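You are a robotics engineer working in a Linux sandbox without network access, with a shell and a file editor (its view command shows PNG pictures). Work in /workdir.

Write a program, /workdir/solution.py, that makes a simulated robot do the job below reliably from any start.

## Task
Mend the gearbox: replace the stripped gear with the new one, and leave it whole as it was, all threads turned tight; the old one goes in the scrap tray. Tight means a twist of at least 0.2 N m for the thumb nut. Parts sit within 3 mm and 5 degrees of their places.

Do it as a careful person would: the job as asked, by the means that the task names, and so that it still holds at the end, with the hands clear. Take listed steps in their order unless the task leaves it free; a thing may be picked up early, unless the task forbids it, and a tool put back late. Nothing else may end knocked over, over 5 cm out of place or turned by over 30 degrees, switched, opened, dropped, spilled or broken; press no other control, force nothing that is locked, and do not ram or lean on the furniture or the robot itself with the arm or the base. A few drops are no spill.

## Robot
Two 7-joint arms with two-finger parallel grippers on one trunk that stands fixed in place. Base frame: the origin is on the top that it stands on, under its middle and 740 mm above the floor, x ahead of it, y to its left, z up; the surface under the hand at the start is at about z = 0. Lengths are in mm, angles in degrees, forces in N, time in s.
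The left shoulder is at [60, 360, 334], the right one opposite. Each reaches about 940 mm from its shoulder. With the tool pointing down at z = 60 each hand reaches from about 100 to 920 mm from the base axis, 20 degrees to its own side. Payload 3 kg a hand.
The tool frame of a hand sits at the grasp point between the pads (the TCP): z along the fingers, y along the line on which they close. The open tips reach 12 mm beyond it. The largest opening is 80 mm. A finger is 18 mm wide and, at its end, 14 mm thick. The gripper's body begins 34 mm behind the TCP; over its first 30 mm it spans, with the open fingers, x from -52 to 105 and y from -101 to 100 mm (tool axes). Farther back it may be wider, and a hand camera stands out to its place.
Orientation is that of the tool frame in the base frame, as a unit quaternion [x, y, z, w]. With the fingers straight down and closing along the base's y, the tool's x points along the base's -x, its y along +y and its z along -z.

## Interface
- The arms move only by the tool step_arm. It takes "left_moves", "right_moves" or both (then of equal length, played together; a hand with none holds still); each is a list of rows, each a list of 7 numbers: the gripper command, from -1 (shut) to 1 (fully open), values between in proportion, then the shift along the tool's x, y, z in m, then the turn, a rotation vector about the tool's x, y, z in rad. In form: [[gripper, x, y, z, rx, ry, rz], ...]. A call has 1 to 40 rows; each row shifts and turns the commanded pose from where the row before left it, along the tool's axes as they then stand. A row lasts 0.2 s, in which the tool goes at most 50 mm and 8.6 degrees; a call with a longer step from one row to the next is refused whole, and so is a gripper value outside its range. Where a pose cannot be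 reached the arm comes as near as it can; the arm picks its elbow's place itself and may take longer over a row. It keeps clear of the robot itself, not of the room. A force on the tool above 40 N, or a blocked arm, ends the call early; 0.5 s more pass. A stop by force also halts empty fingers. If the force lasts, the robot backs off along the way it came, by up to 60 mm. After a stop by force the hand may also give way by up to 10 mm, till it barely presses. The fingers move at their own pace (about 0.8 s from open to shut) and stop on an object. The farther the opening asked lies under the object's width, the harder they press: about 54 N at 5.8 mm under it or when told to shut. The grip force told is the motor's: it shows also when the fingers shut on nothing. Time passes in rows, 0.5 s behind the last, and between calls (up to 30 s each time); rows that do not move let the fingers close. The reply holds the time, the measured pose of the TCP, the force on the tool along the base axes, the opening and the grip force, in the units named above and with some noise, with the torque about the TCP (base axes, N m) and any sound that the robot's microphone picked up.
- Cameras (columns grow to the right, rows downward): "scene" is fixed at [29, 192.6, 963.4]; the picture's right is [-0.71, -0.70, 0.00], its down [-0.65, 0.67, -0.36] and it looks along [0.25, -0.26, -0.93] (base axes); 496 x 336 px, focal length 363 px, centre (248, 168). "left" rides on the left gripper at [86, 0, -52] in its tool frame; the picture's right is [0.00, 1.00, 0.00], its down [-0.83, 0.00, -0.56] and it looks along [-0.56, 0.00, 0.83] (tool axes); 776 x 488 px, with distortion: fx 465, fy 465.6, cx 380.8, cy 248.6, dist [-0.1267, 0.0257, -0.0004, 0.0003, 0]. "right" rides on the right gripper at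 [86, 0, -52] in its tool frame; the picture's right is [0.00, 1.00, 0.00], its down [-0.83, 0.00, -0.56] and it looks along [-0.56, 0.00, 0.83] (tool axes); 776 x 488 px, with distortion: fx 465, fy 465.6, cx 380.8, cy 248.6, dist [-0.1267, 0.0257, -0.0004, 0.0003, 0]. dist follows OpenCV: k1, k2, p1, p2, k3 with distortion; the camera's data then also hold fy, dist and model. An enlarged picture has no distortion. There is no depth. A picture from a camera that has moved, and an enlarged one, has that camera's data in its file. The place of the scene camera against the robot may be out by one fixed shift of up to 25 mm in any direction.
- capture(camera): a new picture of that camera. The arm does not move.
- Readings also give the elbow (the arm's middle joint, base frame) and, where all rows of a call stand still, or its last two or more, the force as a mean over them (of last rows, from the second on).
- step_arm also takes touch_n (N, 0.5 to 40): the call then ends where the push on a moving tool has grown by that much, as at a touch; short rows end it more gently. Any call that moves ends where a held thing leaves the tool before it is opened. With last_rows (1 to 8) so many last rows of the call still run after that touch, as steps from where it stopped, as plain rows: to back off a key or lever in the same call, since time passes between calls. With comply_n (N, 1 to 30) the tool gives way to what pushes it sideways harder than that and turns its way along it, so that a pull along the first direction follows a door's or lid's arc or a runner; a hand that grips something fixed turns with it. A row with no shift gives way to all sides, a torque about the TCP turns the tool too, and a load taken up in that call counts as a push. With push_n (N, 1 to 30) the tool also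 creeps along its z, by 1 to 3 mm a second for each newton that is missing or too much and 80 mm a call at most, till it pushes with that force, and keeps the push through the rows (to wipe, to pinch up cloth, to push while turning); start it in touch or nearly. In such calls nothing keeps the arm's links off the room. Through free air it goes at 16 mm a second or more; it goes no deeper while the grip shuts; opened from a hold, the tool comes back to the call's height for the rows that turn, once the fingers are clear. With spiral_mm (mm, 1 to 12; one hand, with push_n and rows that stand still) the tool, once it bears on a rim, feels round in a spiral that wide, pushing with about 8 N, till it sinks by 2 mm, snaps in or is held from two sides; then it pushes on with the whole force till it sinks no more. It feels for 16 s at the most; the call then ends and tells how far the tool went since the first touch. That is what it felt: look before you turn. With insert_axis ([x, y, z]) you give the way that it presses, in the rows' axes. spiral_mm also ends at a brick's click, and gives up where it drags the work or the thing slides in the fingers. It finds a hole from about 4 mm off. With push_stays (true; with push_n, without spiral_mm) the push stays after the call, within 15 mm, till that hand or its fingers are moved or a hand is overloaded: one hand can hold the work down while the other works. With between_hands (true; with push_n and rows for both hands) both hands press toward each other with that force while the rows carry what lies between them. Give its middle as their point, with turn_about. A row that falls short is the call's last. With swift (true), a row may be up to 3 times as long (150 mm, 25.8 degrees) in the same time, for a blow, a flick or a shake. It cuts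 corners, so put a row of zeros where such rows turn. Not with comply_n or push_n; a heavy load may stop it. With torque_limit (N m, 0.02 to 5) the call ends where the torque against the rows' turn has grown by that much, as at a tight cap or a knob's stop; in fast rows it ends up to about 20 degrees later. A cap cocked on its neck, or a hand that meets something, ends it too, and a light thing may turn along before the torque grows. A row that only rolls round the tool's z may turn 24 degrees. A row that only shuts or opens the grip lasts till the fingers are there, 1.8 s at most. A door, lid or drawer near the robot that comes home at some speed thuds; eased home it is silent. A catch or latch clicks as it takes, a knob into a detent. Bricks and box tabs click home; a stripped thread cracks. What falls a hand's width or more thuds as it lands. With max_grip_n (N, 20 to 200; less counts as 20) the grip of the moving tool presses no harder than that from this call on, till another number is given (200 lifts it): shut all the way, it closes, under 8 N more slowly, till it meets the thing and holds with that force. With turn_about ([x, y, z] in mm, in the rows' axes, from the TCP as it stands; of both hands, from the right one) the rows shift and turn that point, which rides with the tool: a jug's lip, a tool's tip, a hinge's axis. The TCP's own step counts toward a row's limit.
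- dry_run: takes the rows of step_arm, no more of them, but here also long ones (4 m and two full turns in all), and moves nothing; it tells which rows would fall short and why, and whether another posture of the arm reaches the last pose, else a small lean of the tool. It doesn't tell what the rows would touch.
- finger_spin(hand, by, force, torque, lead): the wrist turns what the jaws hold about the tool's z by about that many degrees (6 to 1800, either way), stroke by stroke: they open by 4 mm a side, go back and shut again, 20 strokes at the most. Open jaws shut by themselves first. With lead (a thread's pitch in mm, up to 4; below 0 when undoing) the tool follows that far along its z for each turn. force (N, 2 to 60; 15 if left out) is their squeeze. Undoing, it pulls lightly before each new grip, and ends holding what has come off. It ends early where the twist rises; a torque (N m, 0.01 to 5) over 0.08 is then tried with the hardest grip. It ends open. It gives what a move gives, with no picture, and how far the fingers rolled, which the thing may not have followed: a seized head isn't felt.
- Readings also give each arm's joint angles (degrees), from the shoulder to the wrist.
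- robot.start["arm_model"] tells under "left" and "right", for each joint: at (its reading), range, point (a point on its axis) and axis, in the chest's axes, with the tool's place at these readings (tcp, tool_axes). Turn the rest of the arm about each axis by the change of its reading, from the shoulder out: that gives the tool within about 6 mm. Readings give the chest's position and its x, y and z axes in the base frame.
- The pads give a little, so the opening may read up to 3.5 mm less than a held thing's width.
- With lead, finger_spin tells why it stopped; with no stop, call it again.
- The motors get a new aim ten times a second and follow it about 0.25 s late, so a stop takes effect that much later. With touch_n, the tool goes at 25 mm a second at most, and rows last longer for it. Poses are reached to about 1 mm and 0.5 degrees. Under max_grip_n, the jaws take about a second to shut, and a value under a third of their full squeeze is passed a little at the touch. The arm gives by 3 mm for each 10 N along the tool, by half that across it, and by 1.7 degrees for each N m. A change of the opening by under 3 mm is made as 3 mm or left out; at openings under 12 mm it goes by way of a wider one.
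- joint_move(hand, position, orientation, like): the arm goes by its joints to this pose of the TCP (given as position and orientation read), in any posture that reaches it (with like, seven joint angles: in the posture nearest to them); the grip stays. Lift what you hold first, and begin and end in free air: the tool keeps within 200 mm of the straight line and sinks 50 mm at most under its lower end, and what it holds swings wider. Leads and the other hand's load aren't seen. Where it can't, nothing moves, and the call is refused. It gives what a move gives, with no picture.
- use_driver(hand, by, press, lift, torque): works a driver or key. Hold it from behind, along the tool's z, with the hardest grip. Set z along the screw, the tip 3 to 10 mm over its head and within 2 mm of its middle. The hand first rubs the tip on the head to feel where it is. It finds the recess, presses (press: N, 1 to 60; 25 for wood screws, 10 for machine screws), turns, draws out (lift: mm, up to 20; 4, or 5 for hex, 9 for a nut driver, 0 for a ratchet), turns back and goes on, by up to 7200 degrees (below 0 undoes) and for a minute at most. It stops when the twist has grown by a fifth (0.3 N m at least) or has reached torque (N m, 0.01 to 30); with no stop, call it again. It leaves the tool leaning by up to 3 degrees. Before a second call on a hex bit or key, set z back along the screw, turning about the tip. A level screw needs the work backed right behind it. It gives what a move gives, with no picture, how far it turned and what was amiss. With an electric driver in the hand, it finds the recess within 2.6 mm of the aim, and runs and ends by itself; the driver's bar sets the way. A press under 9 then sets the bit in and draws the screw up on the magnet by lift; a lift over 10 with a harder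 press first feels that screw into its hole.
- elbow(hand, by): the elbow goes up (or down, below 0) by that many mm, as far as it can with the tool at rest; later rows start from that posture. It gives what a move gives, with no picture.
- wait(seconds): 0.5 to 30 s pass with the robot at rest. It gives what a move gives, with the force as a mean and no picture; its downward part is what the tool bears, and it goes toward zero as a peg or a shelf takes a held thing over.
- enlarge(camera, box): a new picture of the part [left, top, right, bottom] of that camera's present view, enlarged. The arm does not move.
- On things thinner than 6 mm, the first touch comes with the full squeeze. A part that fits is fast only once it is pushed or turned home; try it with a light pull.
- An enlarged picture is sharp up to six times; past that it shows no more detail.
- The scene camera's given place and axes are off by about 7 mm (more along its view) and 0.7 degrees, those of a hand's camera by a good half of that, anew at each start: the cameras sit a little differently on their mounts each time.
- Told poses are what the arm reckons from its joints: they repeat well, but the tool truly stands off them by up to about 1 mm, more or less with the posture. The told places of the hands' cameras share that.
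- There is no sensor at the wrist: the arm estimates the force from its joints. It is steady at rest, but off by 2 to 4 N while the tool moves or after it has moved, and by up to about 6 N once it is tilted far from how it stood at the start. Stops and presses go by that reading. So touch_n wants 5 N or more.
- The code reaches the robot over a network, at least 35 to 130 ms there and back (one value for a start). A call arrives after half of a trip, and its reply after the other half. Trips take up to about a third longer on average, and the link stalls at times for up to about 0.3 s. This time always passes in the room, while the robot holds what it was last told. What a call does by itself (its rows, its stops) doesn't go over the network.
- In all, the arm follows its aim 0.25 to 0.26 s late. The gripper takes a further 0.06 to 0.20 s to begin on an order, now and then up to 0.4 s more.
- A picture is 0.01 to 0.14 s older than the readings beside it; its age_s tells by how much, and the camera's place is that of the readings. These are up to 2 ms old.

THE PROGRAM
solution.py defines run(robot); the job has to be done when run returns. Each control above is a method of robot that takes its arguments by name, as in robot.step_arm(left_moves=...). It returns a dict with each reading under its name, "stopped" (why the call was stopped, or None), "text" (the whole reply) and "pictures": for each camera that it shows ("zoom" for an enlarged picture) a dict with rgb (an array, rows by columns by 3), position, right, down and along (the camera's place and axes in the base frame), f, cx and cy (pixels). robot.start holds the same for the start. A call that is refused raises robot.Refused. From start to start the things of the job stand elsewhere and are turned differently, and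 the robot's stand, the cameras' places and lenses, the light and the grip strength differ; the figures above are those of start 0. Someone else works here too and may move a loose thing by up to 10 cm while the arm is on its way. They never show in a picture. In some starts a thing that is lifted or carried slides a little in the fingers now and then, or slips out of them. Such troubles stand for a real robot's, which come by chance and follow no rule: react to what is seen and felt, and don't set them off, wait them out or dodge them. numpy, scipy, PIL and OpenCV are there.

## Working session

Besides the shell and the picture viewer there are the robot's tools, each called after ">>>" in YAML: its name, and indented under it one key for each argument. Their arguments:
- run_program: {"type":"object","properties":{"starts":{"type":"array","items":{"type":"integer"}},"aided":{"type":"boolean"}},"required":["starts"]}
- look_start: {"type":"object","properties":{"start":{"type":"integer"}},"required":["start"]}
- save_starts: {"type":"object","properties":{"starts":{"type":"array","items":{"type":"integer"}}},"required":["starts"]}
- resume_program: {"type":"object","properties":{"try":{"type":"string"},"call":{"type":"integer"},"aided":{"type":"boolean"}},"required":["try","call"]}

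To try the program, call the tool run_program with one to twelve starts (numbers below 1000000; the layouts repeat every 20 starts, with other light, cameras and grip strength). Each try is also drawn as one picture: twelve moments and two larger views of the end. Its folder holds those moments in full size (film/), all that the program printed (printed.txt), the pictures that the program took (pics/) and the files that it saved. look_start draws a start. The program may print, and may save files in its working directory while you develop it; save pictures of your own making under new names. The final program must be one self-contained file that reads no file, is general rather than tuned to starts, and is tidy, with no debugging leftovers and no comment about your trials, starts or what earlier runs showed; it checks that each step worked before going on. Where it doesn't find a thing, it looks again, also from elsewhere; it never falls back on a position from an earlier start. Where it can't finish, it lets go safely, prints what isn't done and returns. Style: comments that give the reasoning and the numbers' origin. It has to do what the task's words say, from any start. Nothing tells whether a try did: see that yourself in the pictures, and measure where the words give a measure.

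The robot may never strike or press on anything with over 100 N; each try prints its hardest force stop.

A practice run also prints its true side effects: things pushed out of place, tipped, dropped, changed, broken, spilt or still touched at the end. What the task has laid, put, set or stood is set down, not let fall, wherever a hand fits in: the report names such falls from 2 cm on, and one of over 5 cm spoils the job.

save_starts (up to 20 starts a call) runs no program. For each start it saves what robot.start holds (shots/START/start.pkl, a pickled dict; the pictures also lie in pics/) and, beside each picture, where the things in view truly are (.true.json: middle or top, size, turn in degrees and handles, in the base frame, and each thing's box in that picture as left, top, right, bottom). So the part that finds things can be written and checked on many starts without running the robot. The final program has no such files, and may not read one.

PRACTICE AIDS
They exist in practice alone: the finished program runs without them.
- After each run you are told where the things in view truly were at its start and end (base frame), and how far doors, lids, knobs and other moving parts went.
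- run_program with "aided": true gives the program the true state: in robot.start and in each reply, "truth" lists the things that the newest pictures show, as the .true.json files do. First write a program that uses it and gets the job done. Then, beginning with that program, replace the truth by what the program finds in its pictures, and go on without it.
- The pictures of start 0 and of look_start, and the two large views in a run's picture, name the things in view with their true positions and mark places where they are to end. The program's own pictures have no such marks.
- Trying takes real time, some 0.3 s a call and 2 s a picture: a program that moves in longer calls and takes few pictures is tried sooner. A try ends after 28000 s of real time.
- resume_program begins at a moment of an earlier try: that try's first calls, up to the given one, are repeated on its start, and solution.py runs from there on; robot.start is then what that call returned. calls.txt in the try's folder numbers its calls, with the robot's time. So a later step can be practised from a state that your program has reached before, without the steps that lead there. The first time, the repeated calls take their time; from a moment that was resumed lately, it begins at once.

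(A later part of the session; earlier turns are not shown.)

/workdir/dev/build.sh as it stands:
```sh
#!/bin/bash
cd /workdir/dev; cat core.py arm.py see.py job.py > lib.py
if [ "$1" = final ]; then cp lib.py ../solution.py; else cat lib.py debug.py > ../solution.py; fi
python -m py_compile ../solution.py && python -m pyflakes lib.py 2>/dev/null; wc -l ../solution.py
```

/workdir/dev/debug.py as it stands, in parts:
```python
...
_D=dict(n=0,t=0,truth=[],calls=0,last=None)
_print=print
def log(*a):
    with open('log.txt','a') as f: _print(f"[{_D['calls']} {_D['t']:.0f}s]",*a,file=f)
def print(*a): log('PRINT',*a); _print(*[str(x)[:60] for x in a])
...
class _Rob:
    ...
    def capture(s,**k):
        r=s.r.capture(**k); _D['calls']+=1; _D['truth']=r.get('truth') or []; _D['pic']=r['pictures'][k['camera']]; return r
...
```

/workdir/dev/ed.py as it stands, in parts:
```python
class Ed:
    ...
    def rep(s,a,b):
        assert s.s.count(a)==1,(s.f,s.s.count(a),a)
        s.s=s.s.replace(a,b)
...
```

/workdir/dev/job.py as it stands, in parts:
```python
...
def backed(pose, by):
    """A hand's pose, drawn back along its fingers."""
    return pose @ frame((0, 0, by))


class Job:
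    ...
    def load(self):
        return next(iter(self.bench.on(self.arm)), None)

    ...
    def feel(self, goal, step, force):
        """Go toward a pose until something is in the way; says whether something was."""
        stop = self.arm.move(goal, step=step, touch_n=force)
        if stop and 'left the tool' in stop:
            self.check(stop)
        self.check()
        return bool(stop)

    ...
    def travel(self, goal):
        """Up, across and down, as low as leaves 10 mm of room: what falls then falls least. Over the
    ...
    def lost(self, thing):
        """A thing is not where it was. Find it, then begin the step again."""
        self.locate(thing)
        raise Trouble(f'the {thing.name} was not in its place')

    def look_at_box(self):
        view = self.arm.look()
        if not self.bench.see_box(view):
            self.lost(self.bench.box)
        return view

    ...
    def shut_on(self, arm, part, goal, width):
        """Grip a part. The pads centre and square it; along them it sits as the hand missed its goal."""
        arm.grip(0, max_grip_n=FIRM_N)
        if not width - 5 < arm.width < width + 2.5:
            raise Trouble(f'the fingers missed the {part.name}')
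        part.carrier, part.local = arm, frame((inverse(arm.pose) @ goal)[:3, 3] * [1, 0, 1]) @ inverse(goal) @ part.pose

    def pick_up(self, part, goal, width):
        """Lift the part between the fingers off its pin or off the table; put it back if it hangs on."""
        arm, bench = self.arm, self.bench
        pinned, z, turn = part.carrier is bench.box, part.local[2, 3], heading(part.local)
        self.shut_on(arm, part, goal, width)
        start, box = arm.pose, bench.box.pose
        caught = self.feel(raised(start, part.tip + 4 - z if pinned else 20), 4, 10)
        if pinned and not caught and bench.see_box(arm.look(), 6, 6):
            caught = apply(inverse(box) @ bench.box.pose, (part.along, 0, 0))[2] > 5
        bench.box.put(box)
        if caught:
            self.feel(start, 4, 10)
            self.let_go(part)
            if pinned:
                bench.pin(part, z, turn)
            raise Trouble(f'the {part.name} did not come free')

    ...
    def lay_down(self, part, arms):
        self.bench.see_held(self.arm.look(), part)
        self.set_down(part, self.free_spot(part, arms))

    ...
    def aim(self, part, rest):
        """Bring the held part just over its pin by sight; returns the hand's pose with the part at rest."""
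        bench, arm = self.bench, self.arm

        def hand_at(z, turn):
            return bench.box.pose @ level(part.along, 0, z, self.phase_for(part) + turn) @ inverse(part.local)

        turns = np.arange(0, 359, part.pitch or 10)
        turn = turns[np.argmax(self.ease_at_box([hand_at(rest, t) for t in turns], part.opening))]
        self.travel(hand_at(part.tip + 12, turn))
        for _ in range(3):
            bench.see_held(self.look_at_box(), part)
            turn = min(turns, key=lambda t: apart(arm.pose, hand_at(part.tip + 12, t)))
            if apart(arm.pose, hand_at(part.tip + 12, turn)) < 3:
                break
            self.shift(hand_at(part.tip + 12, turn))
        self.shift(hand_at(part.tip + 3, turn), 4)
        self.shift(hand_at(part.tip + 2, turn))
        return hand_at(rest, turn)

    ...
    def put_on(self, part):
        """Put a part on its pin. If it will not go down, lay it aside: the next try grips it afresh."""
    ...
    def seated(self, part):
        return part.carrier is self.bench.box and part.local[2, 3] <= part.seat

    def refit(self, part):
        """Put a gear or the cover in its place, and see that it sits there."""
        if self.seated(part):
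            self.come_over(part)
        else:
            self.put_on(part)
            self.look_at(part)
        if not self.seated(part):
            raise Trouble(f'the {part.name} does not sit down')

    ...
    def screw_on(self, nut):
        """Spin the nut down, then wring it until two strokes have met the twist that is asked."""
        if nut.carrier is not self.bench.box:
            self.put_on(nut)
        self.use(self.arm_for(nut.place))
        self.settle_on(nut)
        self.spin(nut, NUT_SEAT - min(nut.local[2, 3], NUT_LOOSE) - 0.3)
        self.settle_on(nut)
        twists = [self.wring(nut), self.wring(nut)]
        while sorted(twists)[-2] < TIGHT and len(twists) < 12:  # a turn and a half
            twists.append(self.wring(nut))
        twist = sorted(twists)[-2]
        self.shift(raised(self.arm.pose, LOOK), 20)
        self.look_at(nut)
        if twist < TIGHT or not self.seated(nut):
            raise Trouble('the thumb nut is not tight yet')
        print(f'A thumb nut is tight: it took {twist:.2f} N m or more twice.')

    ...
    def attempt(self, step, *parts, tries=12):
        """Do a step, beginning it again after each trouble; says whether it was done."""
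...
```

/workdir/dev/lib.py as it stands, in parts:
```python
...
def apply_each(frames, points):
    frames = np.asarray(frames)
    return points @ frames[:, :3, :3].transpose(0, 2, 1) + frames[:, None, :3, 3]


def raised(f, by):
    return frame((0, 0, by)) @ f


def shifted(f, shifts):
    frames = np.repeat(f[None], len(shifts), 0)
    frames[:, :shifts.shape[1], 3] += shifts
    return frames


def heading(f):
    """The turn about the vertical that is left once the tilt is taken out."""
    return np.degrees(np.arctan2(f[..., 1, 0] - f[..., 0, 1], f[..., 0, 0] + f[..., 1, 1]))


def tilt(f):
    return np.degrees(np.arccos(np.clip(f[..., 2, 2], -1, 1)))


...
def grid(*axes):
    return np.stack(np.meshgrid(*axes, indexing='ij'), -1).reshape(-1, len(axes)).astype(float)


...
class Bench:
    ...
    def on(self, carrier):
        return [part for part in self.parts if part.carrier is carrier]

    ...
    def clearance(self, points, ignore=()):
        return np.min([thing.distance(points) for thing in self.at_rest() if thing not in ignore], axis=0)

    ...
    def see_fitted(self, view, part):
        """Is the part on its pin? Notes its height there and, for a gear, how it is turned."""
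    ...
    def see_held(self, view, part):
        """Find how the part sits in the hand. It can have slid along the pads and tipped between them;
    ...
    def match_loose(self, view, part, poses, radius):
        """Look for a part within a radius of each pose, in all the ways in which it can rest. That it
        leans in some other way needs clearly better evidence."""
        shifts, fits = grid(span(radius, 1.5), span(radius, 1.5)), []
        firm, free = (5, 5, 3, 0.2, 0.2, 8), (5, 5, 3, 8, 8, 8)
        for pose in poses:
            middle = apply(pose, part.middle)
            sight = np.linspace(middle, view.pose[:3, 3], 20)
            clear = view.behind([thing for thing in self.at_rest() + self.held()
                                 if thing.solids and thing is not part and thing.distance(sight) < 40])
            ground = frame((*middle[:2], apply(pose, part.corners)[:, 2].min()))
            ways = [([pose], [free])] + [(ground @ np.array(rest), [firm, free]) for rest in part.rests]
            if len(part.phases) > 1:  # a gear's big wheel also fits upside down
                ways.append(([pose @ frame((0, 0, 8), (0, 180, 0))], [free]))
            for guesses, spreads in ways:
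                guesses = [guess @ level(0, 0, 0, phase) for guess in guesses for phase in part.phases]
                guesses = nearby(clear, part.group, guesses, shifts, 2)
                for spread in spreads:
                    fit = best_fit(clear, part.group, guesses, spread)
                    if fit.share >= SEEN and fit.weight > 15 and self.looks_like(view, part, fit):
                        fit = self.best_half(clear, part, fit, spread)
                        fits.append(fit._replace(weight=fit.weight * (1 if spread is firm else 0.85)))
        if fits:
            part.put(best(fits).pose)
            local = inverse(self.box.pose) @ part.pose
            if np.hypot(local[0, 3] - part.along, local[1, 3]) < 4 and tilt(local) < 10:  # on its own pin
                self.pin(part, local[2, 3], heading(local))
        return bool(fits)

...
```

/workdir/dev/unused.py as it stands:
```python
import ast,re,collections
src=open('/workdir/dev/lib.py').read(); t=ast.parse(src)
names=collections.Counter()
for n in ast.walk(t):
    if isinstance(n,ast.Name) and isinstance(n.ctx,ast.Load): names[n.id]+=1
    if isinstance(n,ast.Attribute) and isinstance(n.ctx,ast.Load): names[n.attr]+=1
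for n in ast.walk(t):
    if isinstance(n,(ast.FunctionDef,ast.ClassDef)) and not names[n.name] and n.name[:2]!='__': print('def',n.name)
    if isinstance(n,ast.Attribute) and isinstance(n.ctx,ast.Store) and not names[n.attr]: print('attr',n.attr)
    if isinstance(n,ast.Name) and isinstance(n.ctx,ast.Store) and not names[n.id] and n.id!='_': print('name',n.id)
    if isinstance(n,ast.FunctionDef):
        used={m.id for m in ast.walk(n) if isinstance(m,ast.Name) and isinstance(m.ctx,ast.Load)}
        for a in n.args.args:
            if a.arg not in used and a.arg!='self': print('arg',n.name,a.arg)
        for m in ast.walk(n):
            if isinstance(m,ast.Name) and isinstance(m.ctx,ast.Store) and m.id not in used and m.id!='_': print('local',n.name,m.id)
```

```bash
cd /workdir/dev; cat > /tmp/e5.py <<'EOF'
from ed import Ed
with Ed('job.py') as rep:
    rep('''        """Lift the part between the fingers off its pin or off the table; put it back if it hangs on."""
        arm, bench = self.arm, self.bench
        pinned, z, turn = part.carrier is bench.box, part.local[2, 3], heading(part.local)
        self.shut_on(arm, part, goal, width)
        start, box = arm.pose, bench.box.pose
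        caught = self.feel(raised(start, part.tip + 4 - z if pinned else 20), 4, 10)
''','''        """Lift the part between the fingers off its pin or off the table; put it back if it hangs on.
        From under the cover's edge, it comes out along the fingers rather than straight up."""
        arm, bench = self.arm, self.bench
        pinned, z, turn = part.carrier is bench.box, part.local[2, 3], heading(part.local)
        self.shut_on(arm, part, goal, width)
        start, box = arm.pose, bench.box.pose

        def headroom(pose):
            rising = shifted(pose @ part.local, grid([0], [0], range(0, 30, 4)))
            return min(bench.clearance(apply_each(rising, part.corners)).min(), 2)

        lifts = [raised(start, part.tip + 4 - z)] if pinned else [raised(start, 20), backed(start, 24)]
        caught = self.feel(max(lifts, key=headroom), 4, 10)
''')
    rep('''        self.travel(hand_at(part.tip + 12, turn))
        for _ in range(3):
            bench.see_held(self.look_at_box(), part)
''','''        self.travel(hand_at(part.tip + 12, turn))
        for _ in range(3):
            view = self.look_at_box()
            bench.see_held(view, part)
            if part in bench.nuts and not self.covered(view):
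                self.lay_down(part, [arm])
                self.lost(bench.cover)
''')
    rep('''    def refit(self, part):
''','''    def covered(self, view):
        """Does the cover still sit? It is light, and easily knocked up its studs until a nut holds it."""
        bench = self.bench
        return any(map(self.seated, bench.nuts)) or bench.see_fitted(view, bench.cover) and self.seated(bench.cover)

    def refit(self, part):
''')
    rep('''        if nut.carrier is not self.bench.box:
            self.put_on(nut)
''','''        if nut.carrier is None and not self.seated(self.bench.cover):
            self.refit(self.bench.cover)
        if nut.carrier is not self.bench.box:
            self.put_on(nut)
''')
with Ed('see.py') as rep:
    rep('''            if np.hypot(local[0, 3] - part.along, local[1, 3]) < 4 and tilt(local) < 10:  # on its own pin
''','''            flat = tilt(local) < (2.5 if part is self.cover else 10)  # its rim within 5 mm
            if flat and np.hypot(local[0, 3] - part.along, local[1, 3]) < 4:  # on its own pin
''')
EOF
PYTHONPATH=.:$PYTHONPATH python /tmp/e5.py; cat core.py arm.py see.py job.py > lib.py; awk 'length>120{print FILENAME": "FNR}' lib.py
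cat > xres.py <<'EOF'

# dev only: go on from a saved look
def run(robot):
    _D['sh']=None
    robot=_Rob(robot)
    robot.start=dict(robot.wait(seconds=0.5)); robot.start['pictures']={s: robot.capture(camera=s)['pictures'][s] for s in ('left','right')}
    job=Job(robot); b=job.bench
    d=_pk.load(open(RES_PKL,'rb'))
    job.arm=job.arms[d['side']=='right']
    for a,m in zip(job.arms,d['mounts']): a.mount,a.calibrated=m,True
    for t,(n,c,l) in zip(b.things,d['state']): t.carrier,t.local={'box':b.box,'hand':job.arm,None:None}[c],l
    if job.load(): job.arm.opening=0
    try:
        for name,*step in eval(RES_STEPS):
            if not job.attempt(*step):
                print(f'Not done: {name}'); break
        job.attempt(job.leave,tries=4)
    except Exception: log(_tb.format_exc()); _print(_tb.format_exc()[-300:])
EOF
{ cat lib.py debug.py; echo "RES_PKL='/workdir/runs/050_start13/v052.pkl'; RES_STEPS=\"[('n',job.screw_on,b.nuts[0]),('n',job.screw_on,b.nuts[1]),('i',job.inspect)]\""; cat xres.py; } > ../solution.py; python -m py_compile ../solution.py; python -c "
import pickle
print([(n,c) for n,c,l in pickle.load(open('/workdir/runs/050_start13/v052.pkl','rb'))['state']])"
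```

```text
[('gearbox', None), ('scrap tray', None), ('gear board', None), ('leaflet', None), ('table', None), ("robot's stands", None), ('red gear', 'box'), ('stripped gear', None), ('new gear', 'box'), ('blue gear', 'box'), ('green gear', 'box'), ('cover', 'box'), ('thumb nut', 'hand'), ('thumb nut', None)]
```

>>> resume_program:
  try: "050_start13"
  call: 260
  aided: true

```text
start 13: the program ran to its end; ended at 1109 s after 191 calls; force stops 0; side effects: none; picture: runs/051_start13/film.png
truly, at the start (base frame, mm): gearbox base middle [410.0, 38.0, 39.0], turned -99.0 degrees; red gear middle [420.0, 101.0, 44.0], turned -99.0 degrees; new gear middle [306.0, -244.0, 24.0], turned 21.0 degrees; blue gear middle [407.0, 22.0, 49.0], turned -99.0 degrees; green gear middle [400.0, -23.0, 49.0], turned -99.0 degrees; clear cover middle [410.0, 38.0, 70.0], turned -99.0 degrees; thumb nut middle [426.0, 139.0, 72.0], turned -99.0 degrees; thumb nut middle [394.0, -62.0, 72.0], turned -99.0 degrees; stripped gear middle [416.0, 61.0, 44.0], turned -99.0 degrees; scrap top [291.0, 282.0, 4.0], turned -114.0 degrees; gearbox leaflet middle [610.0, -35.0, 133.0], turned -85.0 degrees; gear board middle [348.0, -223.0, 12.0], turned -109.0 degrees; scrap tray middle [291.0, 282.0, 14.0], turned -114.0 degrees
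truly, at the end (base frame, mm): gearbox base middle [411.0, 39.0, 39.0], turned -99.0 degrees; red gear middle [420.0, 101.0, 44.0], turned -98.0 degrees; new gear middle [414.0, 62.0, 44.0], turned 152.0 degrees; blue gear middle [408.0, 23.0, 49.0], turned -98.0 degrees; green gear middle [401.0, -22.0, 49.0], turned -100.0 degrees; clear cover middle [411.0, 40.0, 69.0], turned -99.0 degrees; thumb nut middle [426.0, 140.0, 72.0], turned 134.0 degrees; thumb nut middle [395.0, -61.0, 72.0], turned -124.0 degrees; stripped gear middle [296.0, 282.0, 19.0], turned -135.0 degrees; scrap top [291.0, 283.0, 4.0], turned -114.0 degrees
the cover was not in its place
the cover turns out to be on its pin
the cover was not in its place
A thumb nut is tight: it took 0.39 N m or more twice.
A thumb nut is tight: it took 0.30 N m or more twice.
```

```bash
cd /workdir; cp dev/final_v1.py solution.py; grep "see_\|find\|PRINT\|->\|^[^ ]* [^ ]* [A-Z_]* \|STOP" runs/051*/log.txt | grep -v "LOOK" | cut -c1-170 | head -40
```

```text
[2 0s] SCREW_ON thumb nut
[2 0s] SLIDE_ON thumb nut
[3 661s]    r n=6  [423.4 140.4 104.1] yaw 161.7 tilt 17.9 w 23.5 F [0.0, -0.2, 1.1] T 0.11 j [ 30  34  29 112 -51  44 -69] ely -209 
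[4 661s]   see_box gearbox True at [408.  38.  38.] err [-0.6  0.5 -0.6] yaw 0.0 tilt 0.2/0   0.5s [0.6,red0.73,new0.84,blu0.73,gre0.0,cov0.3]
[4 661s]   see_held thumb nut True at [425. 140.  94.] err [-0.2 -0.5  1.1] yaw -0.0 tilt 0.8/0  [   3.6    0.3  -16.7   23.9   -4.4 -159. ] 0.0s [0.87]
[4 661s]   see_fitted cover False at [408.  38.  69.] err [-1.5  0.4 -8.6] yaw 1.0 tilt 0.2/6 h 0.0  0.0s [0.31]
[5 661s]   see_held thumb nut True at [425. 140.  94.] err [-0.4 -0.4  0.9] yaw 0.0 tilt 0.7/0  [   3.8    0.4  -16.8   24.    -4.3 -158.5] 0.1s [0.87]
[5 661s] SET_DOWN thumb nut
[6 666s]    r n=14  [265.7 100.3  53.5] yaw 100.1 tilt 17.2 w 23.5 F [-0.6, -0.2, 1.7] T 0.25 j [ 39  32  29 123 -33  49  -8] ely -187 
[7 667s]    r n=2  [265.6  99.6  32.3] yaw 100.1 tilt 17.2 w 23.5 F [0.0, -0.4, 1.6] T 0.11 j [ 40  34  27 122 -35  47  -7] ely -178 
[8 670s]    r n=10 {'touch_n': 6} [266.8  99.3  17.7] yaw 100.1 tilt 17.2 w 23.5 F [0.1, -0.8, 2.0] T 0.22 j [ 41  36  26 122 -36  46  -6] ely -171 STOP stopped in row 10
[8 670s]   -> feel_down 0.48
[9 671s]    r n=1  [266.7  99.2  17.7] yaw 100.0 tilt 16.8 w 33.6 F [0.3, -0.7, 1.8] T 0.18 j [ 40  36  26 122 -36  45  -6] ely -172 
[10 672s]    r n=4  [263.4 116.7  75.6] yaw 100.0 tilt 16.7 w 33.6 F [1.0, 1.0, 2.1] T 0.05 j [ 39  30  30 121 -31  52  -9] ely -188 
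[11 672s]   see_loose thumb nut True at [267.  98.   8.] err [0.  0.2 0.8] yaw 0.0 tilt 0.0/0   0.3s [0.77,0.78,0.76,0.54,0.6,0.38,0.37,0.47,0.48]
[11 672s] SEARCH cover
[12 677s]    r n=18  [349.4   2.6 410.4] yaw -0.1 tilt 29.7 w 33.6 F [-0.2, -1.0, 1.2] T 0.4 j [ 18  -4  24 110  21  96  40] ely -312 
[13 677s]   find cover True at [411.  36.  71.] err [ 1.  -1.7 -7.1] yaw -0.2 tilt 11.8/6   24.3s [0.54,0.43,0.5,0.63,0.59,0.62,0.0,0.24,0.29,0.3,0.39,0.41,0.68,0.59,0.63
[13 677s] PRINT the cover was not in its place
[13 677s] SCREW_ON thumb nut
[13 677s] REFIT cover
[13 677s]     grasp l 19 [408.  38.  84.] yaw 170 tilt 17 askew 6 w 22 body 31.0 tips 4.7
[13 677s]     grasp r 19 [408.  38.  84.] yaw 170 tilt 17 askew 6 w 22 body 31.0 tips 4.7
[13 677s]     grasp r 19 [408.  38.  84.] yaw 170 tilt 17 askew 6 w 22 body 31.0 tips 4.7
[14 708s]    r n=27  [388.5  34.3 141.2] yaw 169.6 tilt 16.9 w 30.7 F [-0.2, -0.1, 2.4] T 0.22 j [ 27  11  21 140 -44  20 -82] ely -271 
[15 708s]   see_loose cover True at [408.  38.  71.] err [-1.5  0.4 -6.8] yaw 1.5 tilt 0.2/6   1.2s [0.49,0.46,0.56]
[15 708s] PRINT the cover turns out to be on its pin
[15 708s] SCREW_ON thumb nut
[15 708s] REFIT cover
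[15 708s]     grasp l 29 [409.  41.  82.] yaw 171 tilt 0 askew 0 w 22 body 35.0 tips 3.0
[15 708s]     grasp r 30 [409.  41.  82.] yaw 171 tilt 0 askew 0 w 22 body 35.0 tips 3.0
[15 708s]     grasp r 30 [409.  41.  82.] yaw 171 tilt 0 askew 0 w 22 body 35.0 tips 3.0
[16 711s]    r n=6  [409.3  40.9 141.8] yaw 171.5 tilt 0.3 w 30.7 F [-0.9, 0.0, 1.8] T 0.15 j [  17   17   31  131  -15   36 -112] ely -272 
[17 711s]   see_box gearbox True at [409.  39.  39.] err [-0.   0.6 -0.4] yaw 0.1 tilt 0.2/0   0.5s [0.56,red0.77,new0.73,blu0.67,gre0.66,cov0.46]
[17 711s]   see_fitted cover True at [409.  39.  77.] err [-1.   0.7 -1.4] yaw 1.1 tilt 0.2/6 h 7.0  0.0s [0.45]
[17 711s]     grasp r 30 [409.  41.  87.] yaw 171 tilt 0 askew 0 w 22 body 35.0 tips 3.0
[18 713s]    r n=4  [409.6  40.8 147.2] yaw 170.9 tilt 0.2 w 30.7 F [-0.3, 0.5, 1.6] T 0.19 j [  17   16   31  131  -15   36 -112] ely -273 
[19 713s]   see_box gearbox True at [409.  39.  39.] err [ 0.1  0.7 -0.1] yaw 0.1 tilt 0.2/0   0.5s [0.6,red0.77,new0.75,blu0.69,gre0.67,cov0.47]
[19 713s]   see_fitted cover False at [409.  39.  77.] err [-0.9  0.8 -1.2] yaw 1.1 tilt 0.2/6 h 6.9  0.0s [0.34]
[19 713s] SEARCH cover
```

```bash
cd /workdir; grep "see_\|find\|PRINT\|->\|^[^ ]* [^ ]* [A-Z_]* \|STOP" runs/051*/log.txt | grep -v "LOOK\|grasp" | cut -c1-160 | sed -n 32,56p; cd dev; { cat lib.py debug.py; echo "RES_PKL='/workdir/runs/050_start13/v051.pkl'; RES_STEPS=\"[('n',job.put_on,b.nuts[0]),('c',job.refit,b.cover)]\""; cat xres.py; } > ../solution.py
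```

```text
[19 713s]   see_fitted cover False at [409.  39.  77.] err [-0.9  0.8 -1.2] yaw 1.1 tilt 0.2/6 h 6.9  0.0s [0.34]
[19 713s] SEARCH cover
[20 720s]    r n=27  [351.4   0.  410.5] yaw 0.4 tilt 30.3 w 30.7 F [-0.8, -1.0, 1.8] T 0.14 j [ 14  -4  28 110  21  97  39] ely -311 
[21 720s]   find cover True at [412.  36.  73.] err [ 1.6 -1.7 -4.6] yaw 0.5 tilt 6.7/6   24.9s [0.56,0.59,0.56,0.0,0.17,0.17,0.3,0.37,0.31,0.09,0.1,0.1,0.69,0.
[21 720s] PRINT the cover was not in its place
[21 720s] SCREW_ON thumb nut
[21 720s] REFIT cover
[21 720s] SEARCH cover
[22 746s]    r n=6  [349.7   0.2 379.8] yaw 0.0 tilt 11.9 w 30.7 F [0.4, -0.6, 1.5] T 0.21 j [ 15 -14  30 123  15  78  40] ely -321 
[23 746s]   find cover True at [413.  37.  73.] err [ 2.5 -1.1 -4.9] yaw 0.7 tilt 6.4/6   27.1s [0.65,0.56,0.65,0.11,0.13,0.12,0.4,0.38,0.4,0.09,0.14,0.23,0.52,
[24 776s]    r n=10  [414.1  30.9 146.7] yaw -9.4 tilt 6.3 w 30.7 F [0.4, -0.3, 2.1] T 0.34 j [ 17  14  30 135  -4  29  58] ely -279 
[25 776s]   see_loose cover True at [411.  38.  78.] err [ 1.1 -0.5  0.3] yaw 0.1 tilt 5.1/6   1.4s [0.78,0.46,0.75]
[26 780s]    r n=4  [413.5  33.5 151.6] yaw -10.0 tilt 5.3 w 30.7 F [0.6, -0.8, 2.1] T 0.13 j [ 17  14  30 134  -4  32  59] ely -278 
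[27 780s]   see_loose cover True at [411.  38.  79.] err [ 0.5 -0.1  0.6] yaw -0.1 tilt 5.0/6   1.3s [0.83,0.57,0.81]
[28 783s]    r n=7 {'touch_n': 12} [412.8  37.4 118.4] yaw -10.0 tilt 5.2 w 30.7 F [-0.4, -0.5, 2.8] T 0.22 j [ 19  19  27 132  -8  29  62] ely -267 
[29 785s]    r n=8 {'touch_n': 8} [411.6  39.7  89.3] yaw -10.0 tilt 4.9 w 30.7 F [-0.1, -0.7, 1.1] T 0.19 j [ 22  24  24 132 -11  26  64] ely -256 
[29 785s] PICK_UP cover
[30 786s]    r n=1 {'max_grip_n': 40} [411.6  39.6  89.3] yaw -10.0 tilt 4.9 w 21.2 F [-0.5, -1.3, 1.2] T 0.18 j [ 22  24  24 132 -11  26  64] ely -256 
[31 788s]    r n=6 {'touch_n': 10} [411.8  39.1 109.7] yaw -10.0 tilt 4.7 w 21.2 F [0.5, -0.2, 0.2] T 0.14 j [ 21  21  26 132  -9  28  63] ely -263 
[31 788s] SLIDE_ON cover
[32 790s]    r n=4  [409.6  42.  108.9] yaw -9.1 tilt 0.2 w 21.2 F [0.0, -0.3, 1.1] T 0.2 j [ 25  21  23 131 -15  31  68] ely -254 
[33 790s]   see_box gearbox True at [409.  39.  39.] err [0.3 0.7 0. ] yaw -0.3 tilt 0.5/0   0.4s [0.79,red0.8,new0.78,blu0.83,gre0.85]
[33 790s]   see_held cover True at [409.  40.  98.] err [-0.2  0.7  0.4] yaw -0.1 tilt 1.2/1  [ -0.5  -2.4 -20.   -0.8   0.8 -90. ] 0.2s [0.47]
[34 791s]    r n=3  [410.5  40.8 100.4] yaw -9.1 tilt 1.0 w 21.2 F [0.0, -0.6, 1.3] T 0.23 j [ 27  22  21 130 -17  30  70] ely -249 
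[35 792s]    r n=1  [410.3  41.2  99.9] yaw -9.4 tilt 0.5 w 21.2 F [0.0, -0.8, 1.2] T 0.23 j [ 26  22  21 130 -17  30  70] ely -250 
```

>>> resume_program:
  try: "050_start13"
  call: 254
  aided: true

```text
start 13: the program ran to its end; ended at 692 s after 22 calls; force stops 0; side effects: none; picture: runs/052_start13/film.png
truly, at the start (base frame, mm): gearbox base middle [410.0, 38.0, 39.0], turned -99.0 degrees; red gear middle [420.0, 101.0, 44.0], turned -99.0 degrees; new gear middle [306.0, -244.0, 24.0], turned 21.0 degrees; blue gear middle [407.0, 22.0, 49.0], turned -99.0 degrees; green gear middle [400.0, -23.0, 49.0], turned -99.0 degrees; clear cover middle [410.0, 38.0, 70.0], turned -99.0 degrees; thumb nut middle [426.0, 139.0, 72.0], turned -99.0 degrees; thumb nut middle [394.0, -62.0, 72.0], turned -99.0 degrees; stripped gear middle [416.0, 61.0, 44.0], turned -99.0 degrees; scrap top [291.0, 282.0, 4.0], turned -114.0 degrees; gearbox leaflet middle [610.0, -35.0, 133.0], turned -85.0 degrees; gear board middle [348.0, -223.0, 12.0], turned -109.0 degrees; scrap tray middle [291.0, 282.0, 14.0], turned -114.0 degrees
truly, at the end (base frame, mm): gearbox base middle [409.0, 38.0, 39.0], turned -99.0 degrees; red gear middle [419.0, 100.0, 44.0], turned -98.0 degrees; new gear middle [413.0, 61.0, 44.0], turned 152.0 degrees; blue gear middle [407.0, 21.0, 49.0], turned -98.0 degrees; green gear middle [400.0, -23.0, 49.0], turned -99.0 degrees; clear cover middle [410.0, 39.0, 70.0], turned -99.0 degrees; thumb nut middle [425.0, 139.0, 78.0], turned -101.0 degrees; thumb nut middle [253.0, 28.0, 7.0], turned -149.0 degrees; stripped gear middle [296.0, 282.0, 19.0], turned -135.0 degrees; scrap top [291.0, 283.0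, 4.0], turned -114.0 degrees
```

```bash
cd /workdir; cp dev/final_v1.py solution.py; grep -v "LOOK\|grasp" runs/052*/log.txt | cut -c1-170 | head -24
```

```text
[3 656s]    r n=28  [378.8 144.9 102.4] yaw -20.5 tilt 17.9 w 33.1 F [0.7, -1.2, 1.5] T 0.16 j [ 57  28   3 118 -34  36 108] ely -173 
[4 656s]   see_loose thumb nut True at [397. 138.  35.] err [0.4 0.4 0.5] yaw -0.0 tilt 0.1/0   0.4s [0.86,0.86,0.86,0.41,0.39,0.33,0.35,0.51,0.52]
[5 659s]    r n=6 {'touch_n': 12} [386.5 141.7  74.7] yaw -19.9 tilt 18.0 w 33.1 F [0.1, -0.9, 2.0] T 0.25 j [ 55  32   4 116 -36  35 109] ely -163 
[6 662s]    r n=8 {'touch_n': 8} [394.1 140.1  45.9] yaw -19.9 tilt 17.9 w 33.1 F [-0.4, -0.5, 2.4] T 0.34 j [ 56  35   2 115 -38  32 111] ely -152 
[6 662s] PICK_UP thumb nut
[7 663s]    r n=1 {'max_grip_n': 40} [394.  140.2  46. ] yaw -19.9 tilt 17.9 w 23.5 F [-0.8, -0.9, 2.7] T 0.35 j [ 56  35   2 115 -38  32 111] ely -152 
[8 665s]    r n=7 {'touch_n': 10} [387.2 142.3  68.4] yaw -19.9 tilt 17.9 w 23.5 F [-0.2, -1.8, 0.7] T 0.18 j [ 56  32   4 116 -37  34 110] ely -161 
[8 665s] SLIDE_ON thumb nut
[9 667s]    r n=7  [421.1 138.9 106.6] yaw 1.2 tilt 17.7 w 23.5 F [0.7, 0.0, 1.4] T 0.13 j [ 48  28   7 118 -38  28  86] ely -189 
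[10 667s]   see_box gearbox True at [408.  38.  39.] err [-0.8  0.5  0.3] yaw -0.6 tilt 0.5/0   0.4s [0.69,red0.71,new0.76,blu0.67,gre0.0,cov0.59]
[10 667s]   see_held thumb nut True at [425. 139.  96.] err [0.1 0.3 0.1] yaw -0.0 tilt 0.3/0  [ -1.5   0.4 -17.9   3.1  17.9  19.9] 0.0s [0.85]
[10 667s]   see_fitted cover True at [408.  39.  70.] err [-1.6 -0.4  0.3] yaw -0.6 tilt 0.5/0 h 0.0  0.0s [0.59]
[11 669s]    r n=3  [421.6 139.5  97.2] yaw 0.7 tilt 18.0 w 23.5 F [0.0, -0.1, 2.1] T 0.17 j [ 49  30   6 117 -40  28  88] ely -183 
[12 670s]    r n=1  [421.6 139.5  97.2] yaw 0.1 tilt 17.5 w 23.5 F [0.1, -0.2, 1.6] T 0.18 j [ 49  30   6 117 -39  29  87] ely -183 
[13 671s]    r n=6 {'touch_n': 6} [421.2 139.   89. ] yaw 0.6 tilt 17.6 w 23.5 F [0.5, 1.0, 1.4] T 0.28 j [ 49  30   6 117 -40  27  88] ely -181 STOP stopped in row 6 (ri
[13 671s]   -> feel_down 0.39
[13 671s]   -> slide_on 0.39
[14 672s]    r n=1  [421.2 138.9  88.9] yaw 0.6 tilt 17.6 w 33.3 F [0.6, 0.4, 1.6] T 0.28 j [ 49  30   6 117 -40  27  88] ely -181 
[15 674s]    r n=4  [403.  138.3 146.1] yaw 0.6 tilt 17.6 w 33.3 F [0.1, -0.5, 0.8] T 0.15 j [ 48  22   9 121 -35  32  85] ely -207 
[15 674s] REFIT cover
[16 680s]    r n=26  [409.1  42.1 141.1] yaw 170.2 tilt 0.5 w 30.4 F [0.3, 0.5, 2.4] T 0.18 j [   2   22   46  130  -26   38 -103] ely -294 
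[17 680s]   see_box gearbox True at [409.  39.  39.] err [ 0.4  0.7 -0.2] yaw 0.2 tilt 0.4/0   0.5s [0.65,red0.73,new0.73,blu0.65,gre0.67,cov0.75,thu0.79]
[17 680s]   see_fitted cover True at [410.  39.  70.] err [-0.4 -0.2 -0.2] yaw 0.2 tilt 0.4/0 h 0.0  0.0s [0.73]
[17 680s] LEAVE
```

```bash
cd /workdir/runs/050_start5; n=$(grep -n "DROP thumb" log.txt | head -1 | cut -d: -f1); tail -n +$n log.txt | grep "see_\|find\|PRINT\|LOOK\|STOP\|grasp" | awk '!/grasp/ || (++g%3==0)' | cut -c1-150 | head -42
```

```text
[64 189s] PRINT DROP thumb nut [274. 102. 110.]
[65 190s] PRINT the thumb nut slipped out of the fingers
[69 200s] LOOK 15
[69 200s]   find thumb nut True at [263. 123.   9.] err [ 0.4 -0.7  1.7] yaw 0.0 tilt 10.9/0   1.4s [0.59,0.76,0.91,0.7,0.75,0.52,0.43,0.54,0.59,0.42,
[69 200s]     grasp r -39 [264. 122.  17.] yaw 120 tilt 5 askew 6 w 24 body -3.0 tips 0.2
[71 208s] LOOK 16
[71 208s]   see_loose thumb nut False at [263. 123.   9.] err [ 0.4 -0.7  1.7] yaw 0.0 tilt 10.9/0   1.7s [0.44,0.55,0.5,0.32,0.35,0.4,0.35,0.16,0.22,
[73 214s] LOOK 17
[73 214s]   find thumb nut True at [264. 123.   9.] err [ 1.  -0.9  1.7] yaw 0.0 tilt 11.3/0   1.4s [0.62,0.8,0.91,0.61,0.72,0.51,0.46,0.58,0.62,0.41,
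[73 214s] PRINT the thumb nut was not in its place
[73 214s]     grasp r -18 [264. 123.  17.] yaw 100 tilt 1 askew 12 w 24 body -1.0 tips 0.7
[75 222s] LOOK 18
[75 222s]   see_loose thumb nut True at [263. 124.   7.] err [-0.1  0.  -0.1] yaw 0.0 tilt 0.0/0   0.5s [0.47,0.71,0.69,0.48,0.42,0.33,0.54,0.46,0.45]
[77 225s] LOOK 19
[77 225s]   see_loose thumb nut False at [263. 124.   7.] err [-0.1  0.  -0.1] yaw 0.0 tilt 0.0/0   1.3s [0.56,0.49,0.56,0.31,0.31,0.1,0.22,0.36,0.36,
[79 232s] LOOK 20
[79 232s]   find thumb nut True at [264. 123.   9.] err [ 1.  -0.7  1.7] yaw -0.0 tilt 11.3/0   1.4s [0.61,0.79,0.91,0.62,0.86,0.56,0.49,0.56,0.61,0.4
[79 232s] PRINT the thumb nut was not in its place
[81 235s] LOOK 21
[81 235s]   find thumb nut True at [264. 124.   6.] err [ 1.4  0.2 -1.4] yaw 0.0 tilt 0.0/0   1.3s [0.57,0.84,0.91,0.65,0.91,0.43,0.46,0.58,0.57,0.0,0
[81 235s]     grasp r -45 [264. 124.  14.] yaw 70 tilt 0 askew 0 w 24 body -3.0 tips -0.1
[83 242s] LOOK 22
[83 242s]   see_loose thumb nut True at [263. 124.   7.] err [-0.1 -0.1  0.5] yaw 0.0 tilt 0.0/0   0.5s [0.82,0.81,0.82,0.42,0.48,0.46,0.66,0.52,0.54]
[85 250s] LOOK 23
[85 250s]   see_loose thumb nut False at [263. 124.   7.] err [-0.1 -0.1  0.5] yaw 0.0 tilt 0.0/0   1.1s [0.41,0.4,0.43,0.29,0.35,0.38,0.41,0.4,0.43,0
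[87 259s] LOOK 24
[87 259s]   find thumb nut True at [264. 124.   6.] err [ 0.8 -0.4 -1.4] yaw 0.0 tilt 0.0/0   1.3s [0.61,0.83,0.91,0.7,0.79,0.4,0.35,0.57,0.61,0.0,0.0
[87 259s] PRINT the thumb nut was not in its place
[89 267s]     grasp l -41 [264. 124.  14.] yaw -110 tilt 0 askew 0 w 24 body -3.0 tips 0.3
[91 273s] LOOK 25
[91 273s]   see_loose thumb nut True at [263. 124.   7.] err [-0.1 -0.1  0.2] yaw -0.0 tilt 0.0/0   0.5s [0.7,0.73,0.69,0.55,0.49,0.39,0.53,0.3,0.3]
[91 273s]     grasp r -30 [263. 124.  15.] yaw 140 tilt 0 askew 0 w 24 body -1.0 tips -0.3
[93 276s] LOOK 26
[93 276s]   see_loose thumb nut False at [263. 124.   7.] err [-0.1 -0.1  0.2] yaw -0.0 tilt 0.0/0   1.4s [0.53,0.54,0.53,0.28,0.32,0.25,0.32,0.3,0.29
[95 283s] LOOK 27
[95 283s]   find thumb nut True at [264. 124.   5.] err [ 0.7  0.1 -1.6] yaw -0.0 tilt 0.0/0   1.3s [0.56,0.86,0.88,0.69,0.71,0.29,0.29,0.6,0.56,0.0,0
[95 283s] PRINT the thumb nut was not in its place
[95 283s]     grasp r -37 [264. 124.  13.] yaw 70 tilt 0 askew 0 w 24 body -4.0 tips -0.2
[97 289s] LOOK 28
[97 289s]   see_loose thumb nut True at [263. 124.   7.] err [-0.3 -0.4  0.2] yaw 0.0 tilt 0.0/0   0.5s [0.83,0.81,0.83,0.38,0.41,0.43,0.66,0.5,0.52]
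[99 293s] LOOK 29
[99 293s]   see_loose thumb nut True at [263. 123.   8.] err [-0.2 -1.1  0.7] yaw 0.0 tilt 1.3/0   0.5s [0.72,0.67,0.72,0.5,0.49,0.36,0.47,0.43,0.48]
```

```bash
cd /workdir/runs/050_start5; python - <<'EOF'
import cv2,numpy as np
ims=[]
for n in (16,19,23,26):
    a=cv2.imread(f'v{n:03}.png'); a=cv2.resize(a,(560,352)); cv2.putText(a,str(n),(8,28),0,1,(0,255,255),2); ims.append(a)
cv2.imwrite('/workdir/dev/v.png',np.vstack([np.hstack(ims[:2]),np.hstack(ims[2:4])]))
EOF
n=$(grep -n "LOOK 29" log.txt | head -1 | cut -d: -f1); tail -n +$n log.txt | cut -c1-150 | head -12
```

```text
[99 293s] LOOK 29
[99 293s]   see_loose thumb nut True at [263. 123.   8.] err [-0.2 -1.1  0.7] yaw 0.0 tilt 1.3/0   0.5s [0.72,0.67,0.72,0.5,0.49,0.36,0.47,0.43,0.48]
[99 293s]     grasp r -22 [263. 123.  16.] yaw 100 tilt 1 askew 0 w 24 body -1.0 tips 0.1
[100 296s]    r n=6 {'touch_n': 12} [262.4 123.1  45. ] yaw 100.2 tilt 1.3 w 33.0 F [-0.4, -2.4, -0.1] T 0.19 j [ 34  32  30 128 -35  29  -8] ely -198
[101 298s]    r n=8 {'touch_n': 8} [262.8 123.5  15.1] yaw 100.1 tilt 1.5 w 33.0 F [-0.4, -0.8, -0.6] T 0.21 j [ 37  36  26 127 -39  26  -5] ely -183 
[101 298s] PICK_UP thumb nut
[102 299s]    r n=1 {'max_grip_n': 40} [262.6 123.4  15. ] yaw 100.1 tilt 1.5 w 23.4 F [-0.3, -0.8, -0.4] T 0.2 j [ 37  36  26 127 -39  26  -5] ely -1
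[103 301s]    r n=6 {'touch_n': 10} [263.  123.4  36. ] yaw 100.2 tilt 1.4 w 23.4 F [0.5, -0.1, -1.6] T -0.07 j [ 35  33  29 128 -36  28  -7] ely -193
[104 301s] LOOK 30
[104 301s]   see_held thumb nut True at [263. 123.  29.] err [-0.1 -0.8  1.6] yaw -0.0 tilt 0.8/0  [   0.1    0.1  -14.4    0.6   -0.4 -100. ] 0.1s [0
[104 301s] SET_DOWN thumb nut
[105 306s]    r n=14  [294.9 321.5  50.3] yaw 39.9 tilt 0.5 w 23.4 F [-0.4, -0.7, -0.8] T 0.14 j [ 57  54  18  81 -20  49  41] ely -94 
```

View /workdir/dev/v.png

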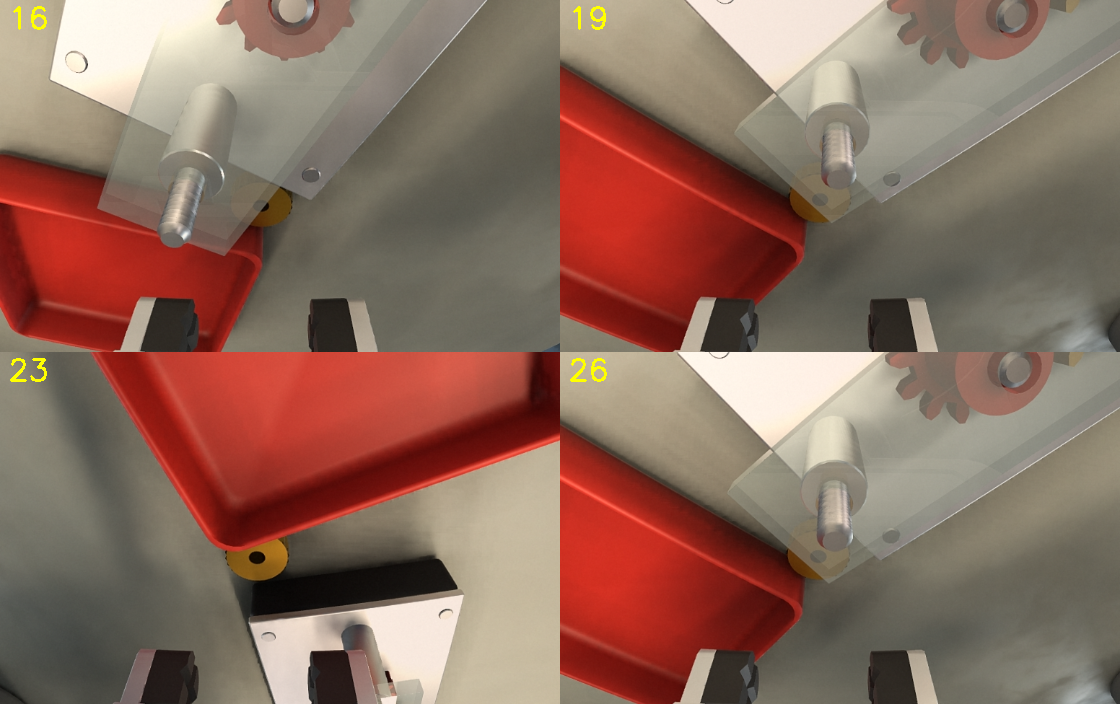

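```bash
cd /workdir/dev; ./build.sh final; cp ../solution.py final_v2.py; md5sum final_v2.py; awk 'length>120' ../solution.py; python unused.py; diff final_v1.py final_v2.py
```

```text
1672 ../solution.py
edf3c05ddc7f49a725147a41d6c352a4  final_v2.py
def run
674c674
< FROM_ABOVE, FROM_BELOW = span(18, 6), 180 + span(30, 6)
---
> FROM_ABOVE, FROM_BELOW = span(30, 6), 180 + span(30, 6)
747c747,750
<         stands = [block(190, 190, 0, 900, (25, y), '') for y in (-360, 360)] + [block(100, 100, 0, 900, edges='')]
---
>         # The mast and the arms' feet; the robot lets no hand come within 100 mm of a shoulder's axis either.
>         stands = [block(100, 100, 0, 900, edges='')]
>         for y in (-360, 360):
>             stands += [block(190, 190, 0, 900, (25, y), ''), cylinder(100, 0, 900, (60, y), '')]
868c871,872
<             if np.hypot(local[0, 3] - part.along, local[1, 3]) < 4 and tilt(local) < 10:  # on its own pin
---
>             flat = tilt(local) < (2.5 if part is self.cover else 10)  # its rim within 5 mm
>             if flat and np.hypot(local[0, 3] - part.along, local[1, 3]) < 4:  # on its own pin
981,983c985,987
< # Tilts of a part in the hand, which may lean by 40 degrees. Up to the first, it can be set down so that it
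< # falls on its foot; beyond the second, the other hand can take its top.
< RIGHTABLE, OVERTURNED = 82, 140
---
> # Tilts of a part in the hand, which may lean by 40 degrees. Up to the first, it goes on its pin as it is held; up to
> # the second, it can be set down so that it falls on its foot; beyond the third, the other hand can take its top.
> UPRIGHT, RIGHTABLE, OVERTURNED = 22, 82, 140
1186c1190,1191
<         allow, and from a side where nothing hides it. A grip that cannot bring it upright comes last."""
---
>         allow, and from a side where nothing hides it. A grip that needs a second one counts for less, and
>         one that cannot bring the part upright comes last."""
1200c1205
<                 worth -= 30 * ((askew > RIGHTABLE) & (askew < OVERTURNED))
---
>                 worth -= 8 * (askew > UPRIGHT) + 30 * ((askew > RIGHTABLE) & (askew < OVERTURNED))
1242c1247,1248
<         """Lift the part between the fingers off its pin or off the table; put it back if it hangs on."""
---
>         """Lift the part between the fingers off its pin or off the table; put it back if it hangs on.
>         From under the cover's edge, it comes out along the fingers rather than straight up."""
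1247c1253,1259
<         caught = self.feel(raised(start, part.tip + 4 - z if pinned else 20), 4, 10)
---
> 
>         def headroom(pose):
>             rising = shifted(pose @ part.local, grid([0], [0], range(0, 30, 4)))
>             return min(bench.clearance(apply_each(rising, part.corners)).min(), 2)
> 
>         lifts = [raised(start, part.tip + 4 - z)] if pinned else [raised(start, 20), backed(start, 24)]
>         caught = self.feel(max(lifts, key=headroom), 4, 10)
1282c1294
<             if tilt(part.local) > 22:
---
>             if tilt(part.local) > UPRIGHT:
1375,1377c1387,1390
<         def in_tray():
<             poses = [level(*bench.tray.place[:2], TRAY_FLOOR, yaw) @ inverse(part.local) for yaw in range(0, 360, 15)]
<             return poses[np.argmax(self.ease(poses, part.opening))]
---
>         def in_tray():  # off its middle only where the hand has no room there
>             (x, y, _), spots = bench.tray.place, grid(span(20, 20), span(20, 20), range(0, 360, 15))
>             poses = [level(x + u, y + v, TRAY_FLOOR, yaw) @ inverse(part.local) for u, v, yaw in spots]
>             return poses[np.argmax(self.ease(poses, part.opening) - 0.5 * np.linalg.norm(spots[:, :2], axis=1))]
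1417c1430,1434
<             bench.see_held(self.look_at_box(), part)
---
>             view = self.look_at_box()
>             bench.see_held(view, part)
>             if part in bench.nuts and not self.covered(view):
>                 self.lay_down(part, [arm])
>                 self.lost(bench.cover)
1473a1491,1495
>     def covered(self, view):
>         """Does the cover still sit? It is light, and easily knocked up its studs until a nut holds it."""
>         bench = self.bench
>         return any(map(self.seated, bench.nuts)) or bench.see_fitted(view, bench.cover) and self.seated(bench.cover)
> 
1550a1573,1574
>         if nut.carrier is None and not self.seated(self.bench.cover):
>             self.refit(self.bench.cover)
```

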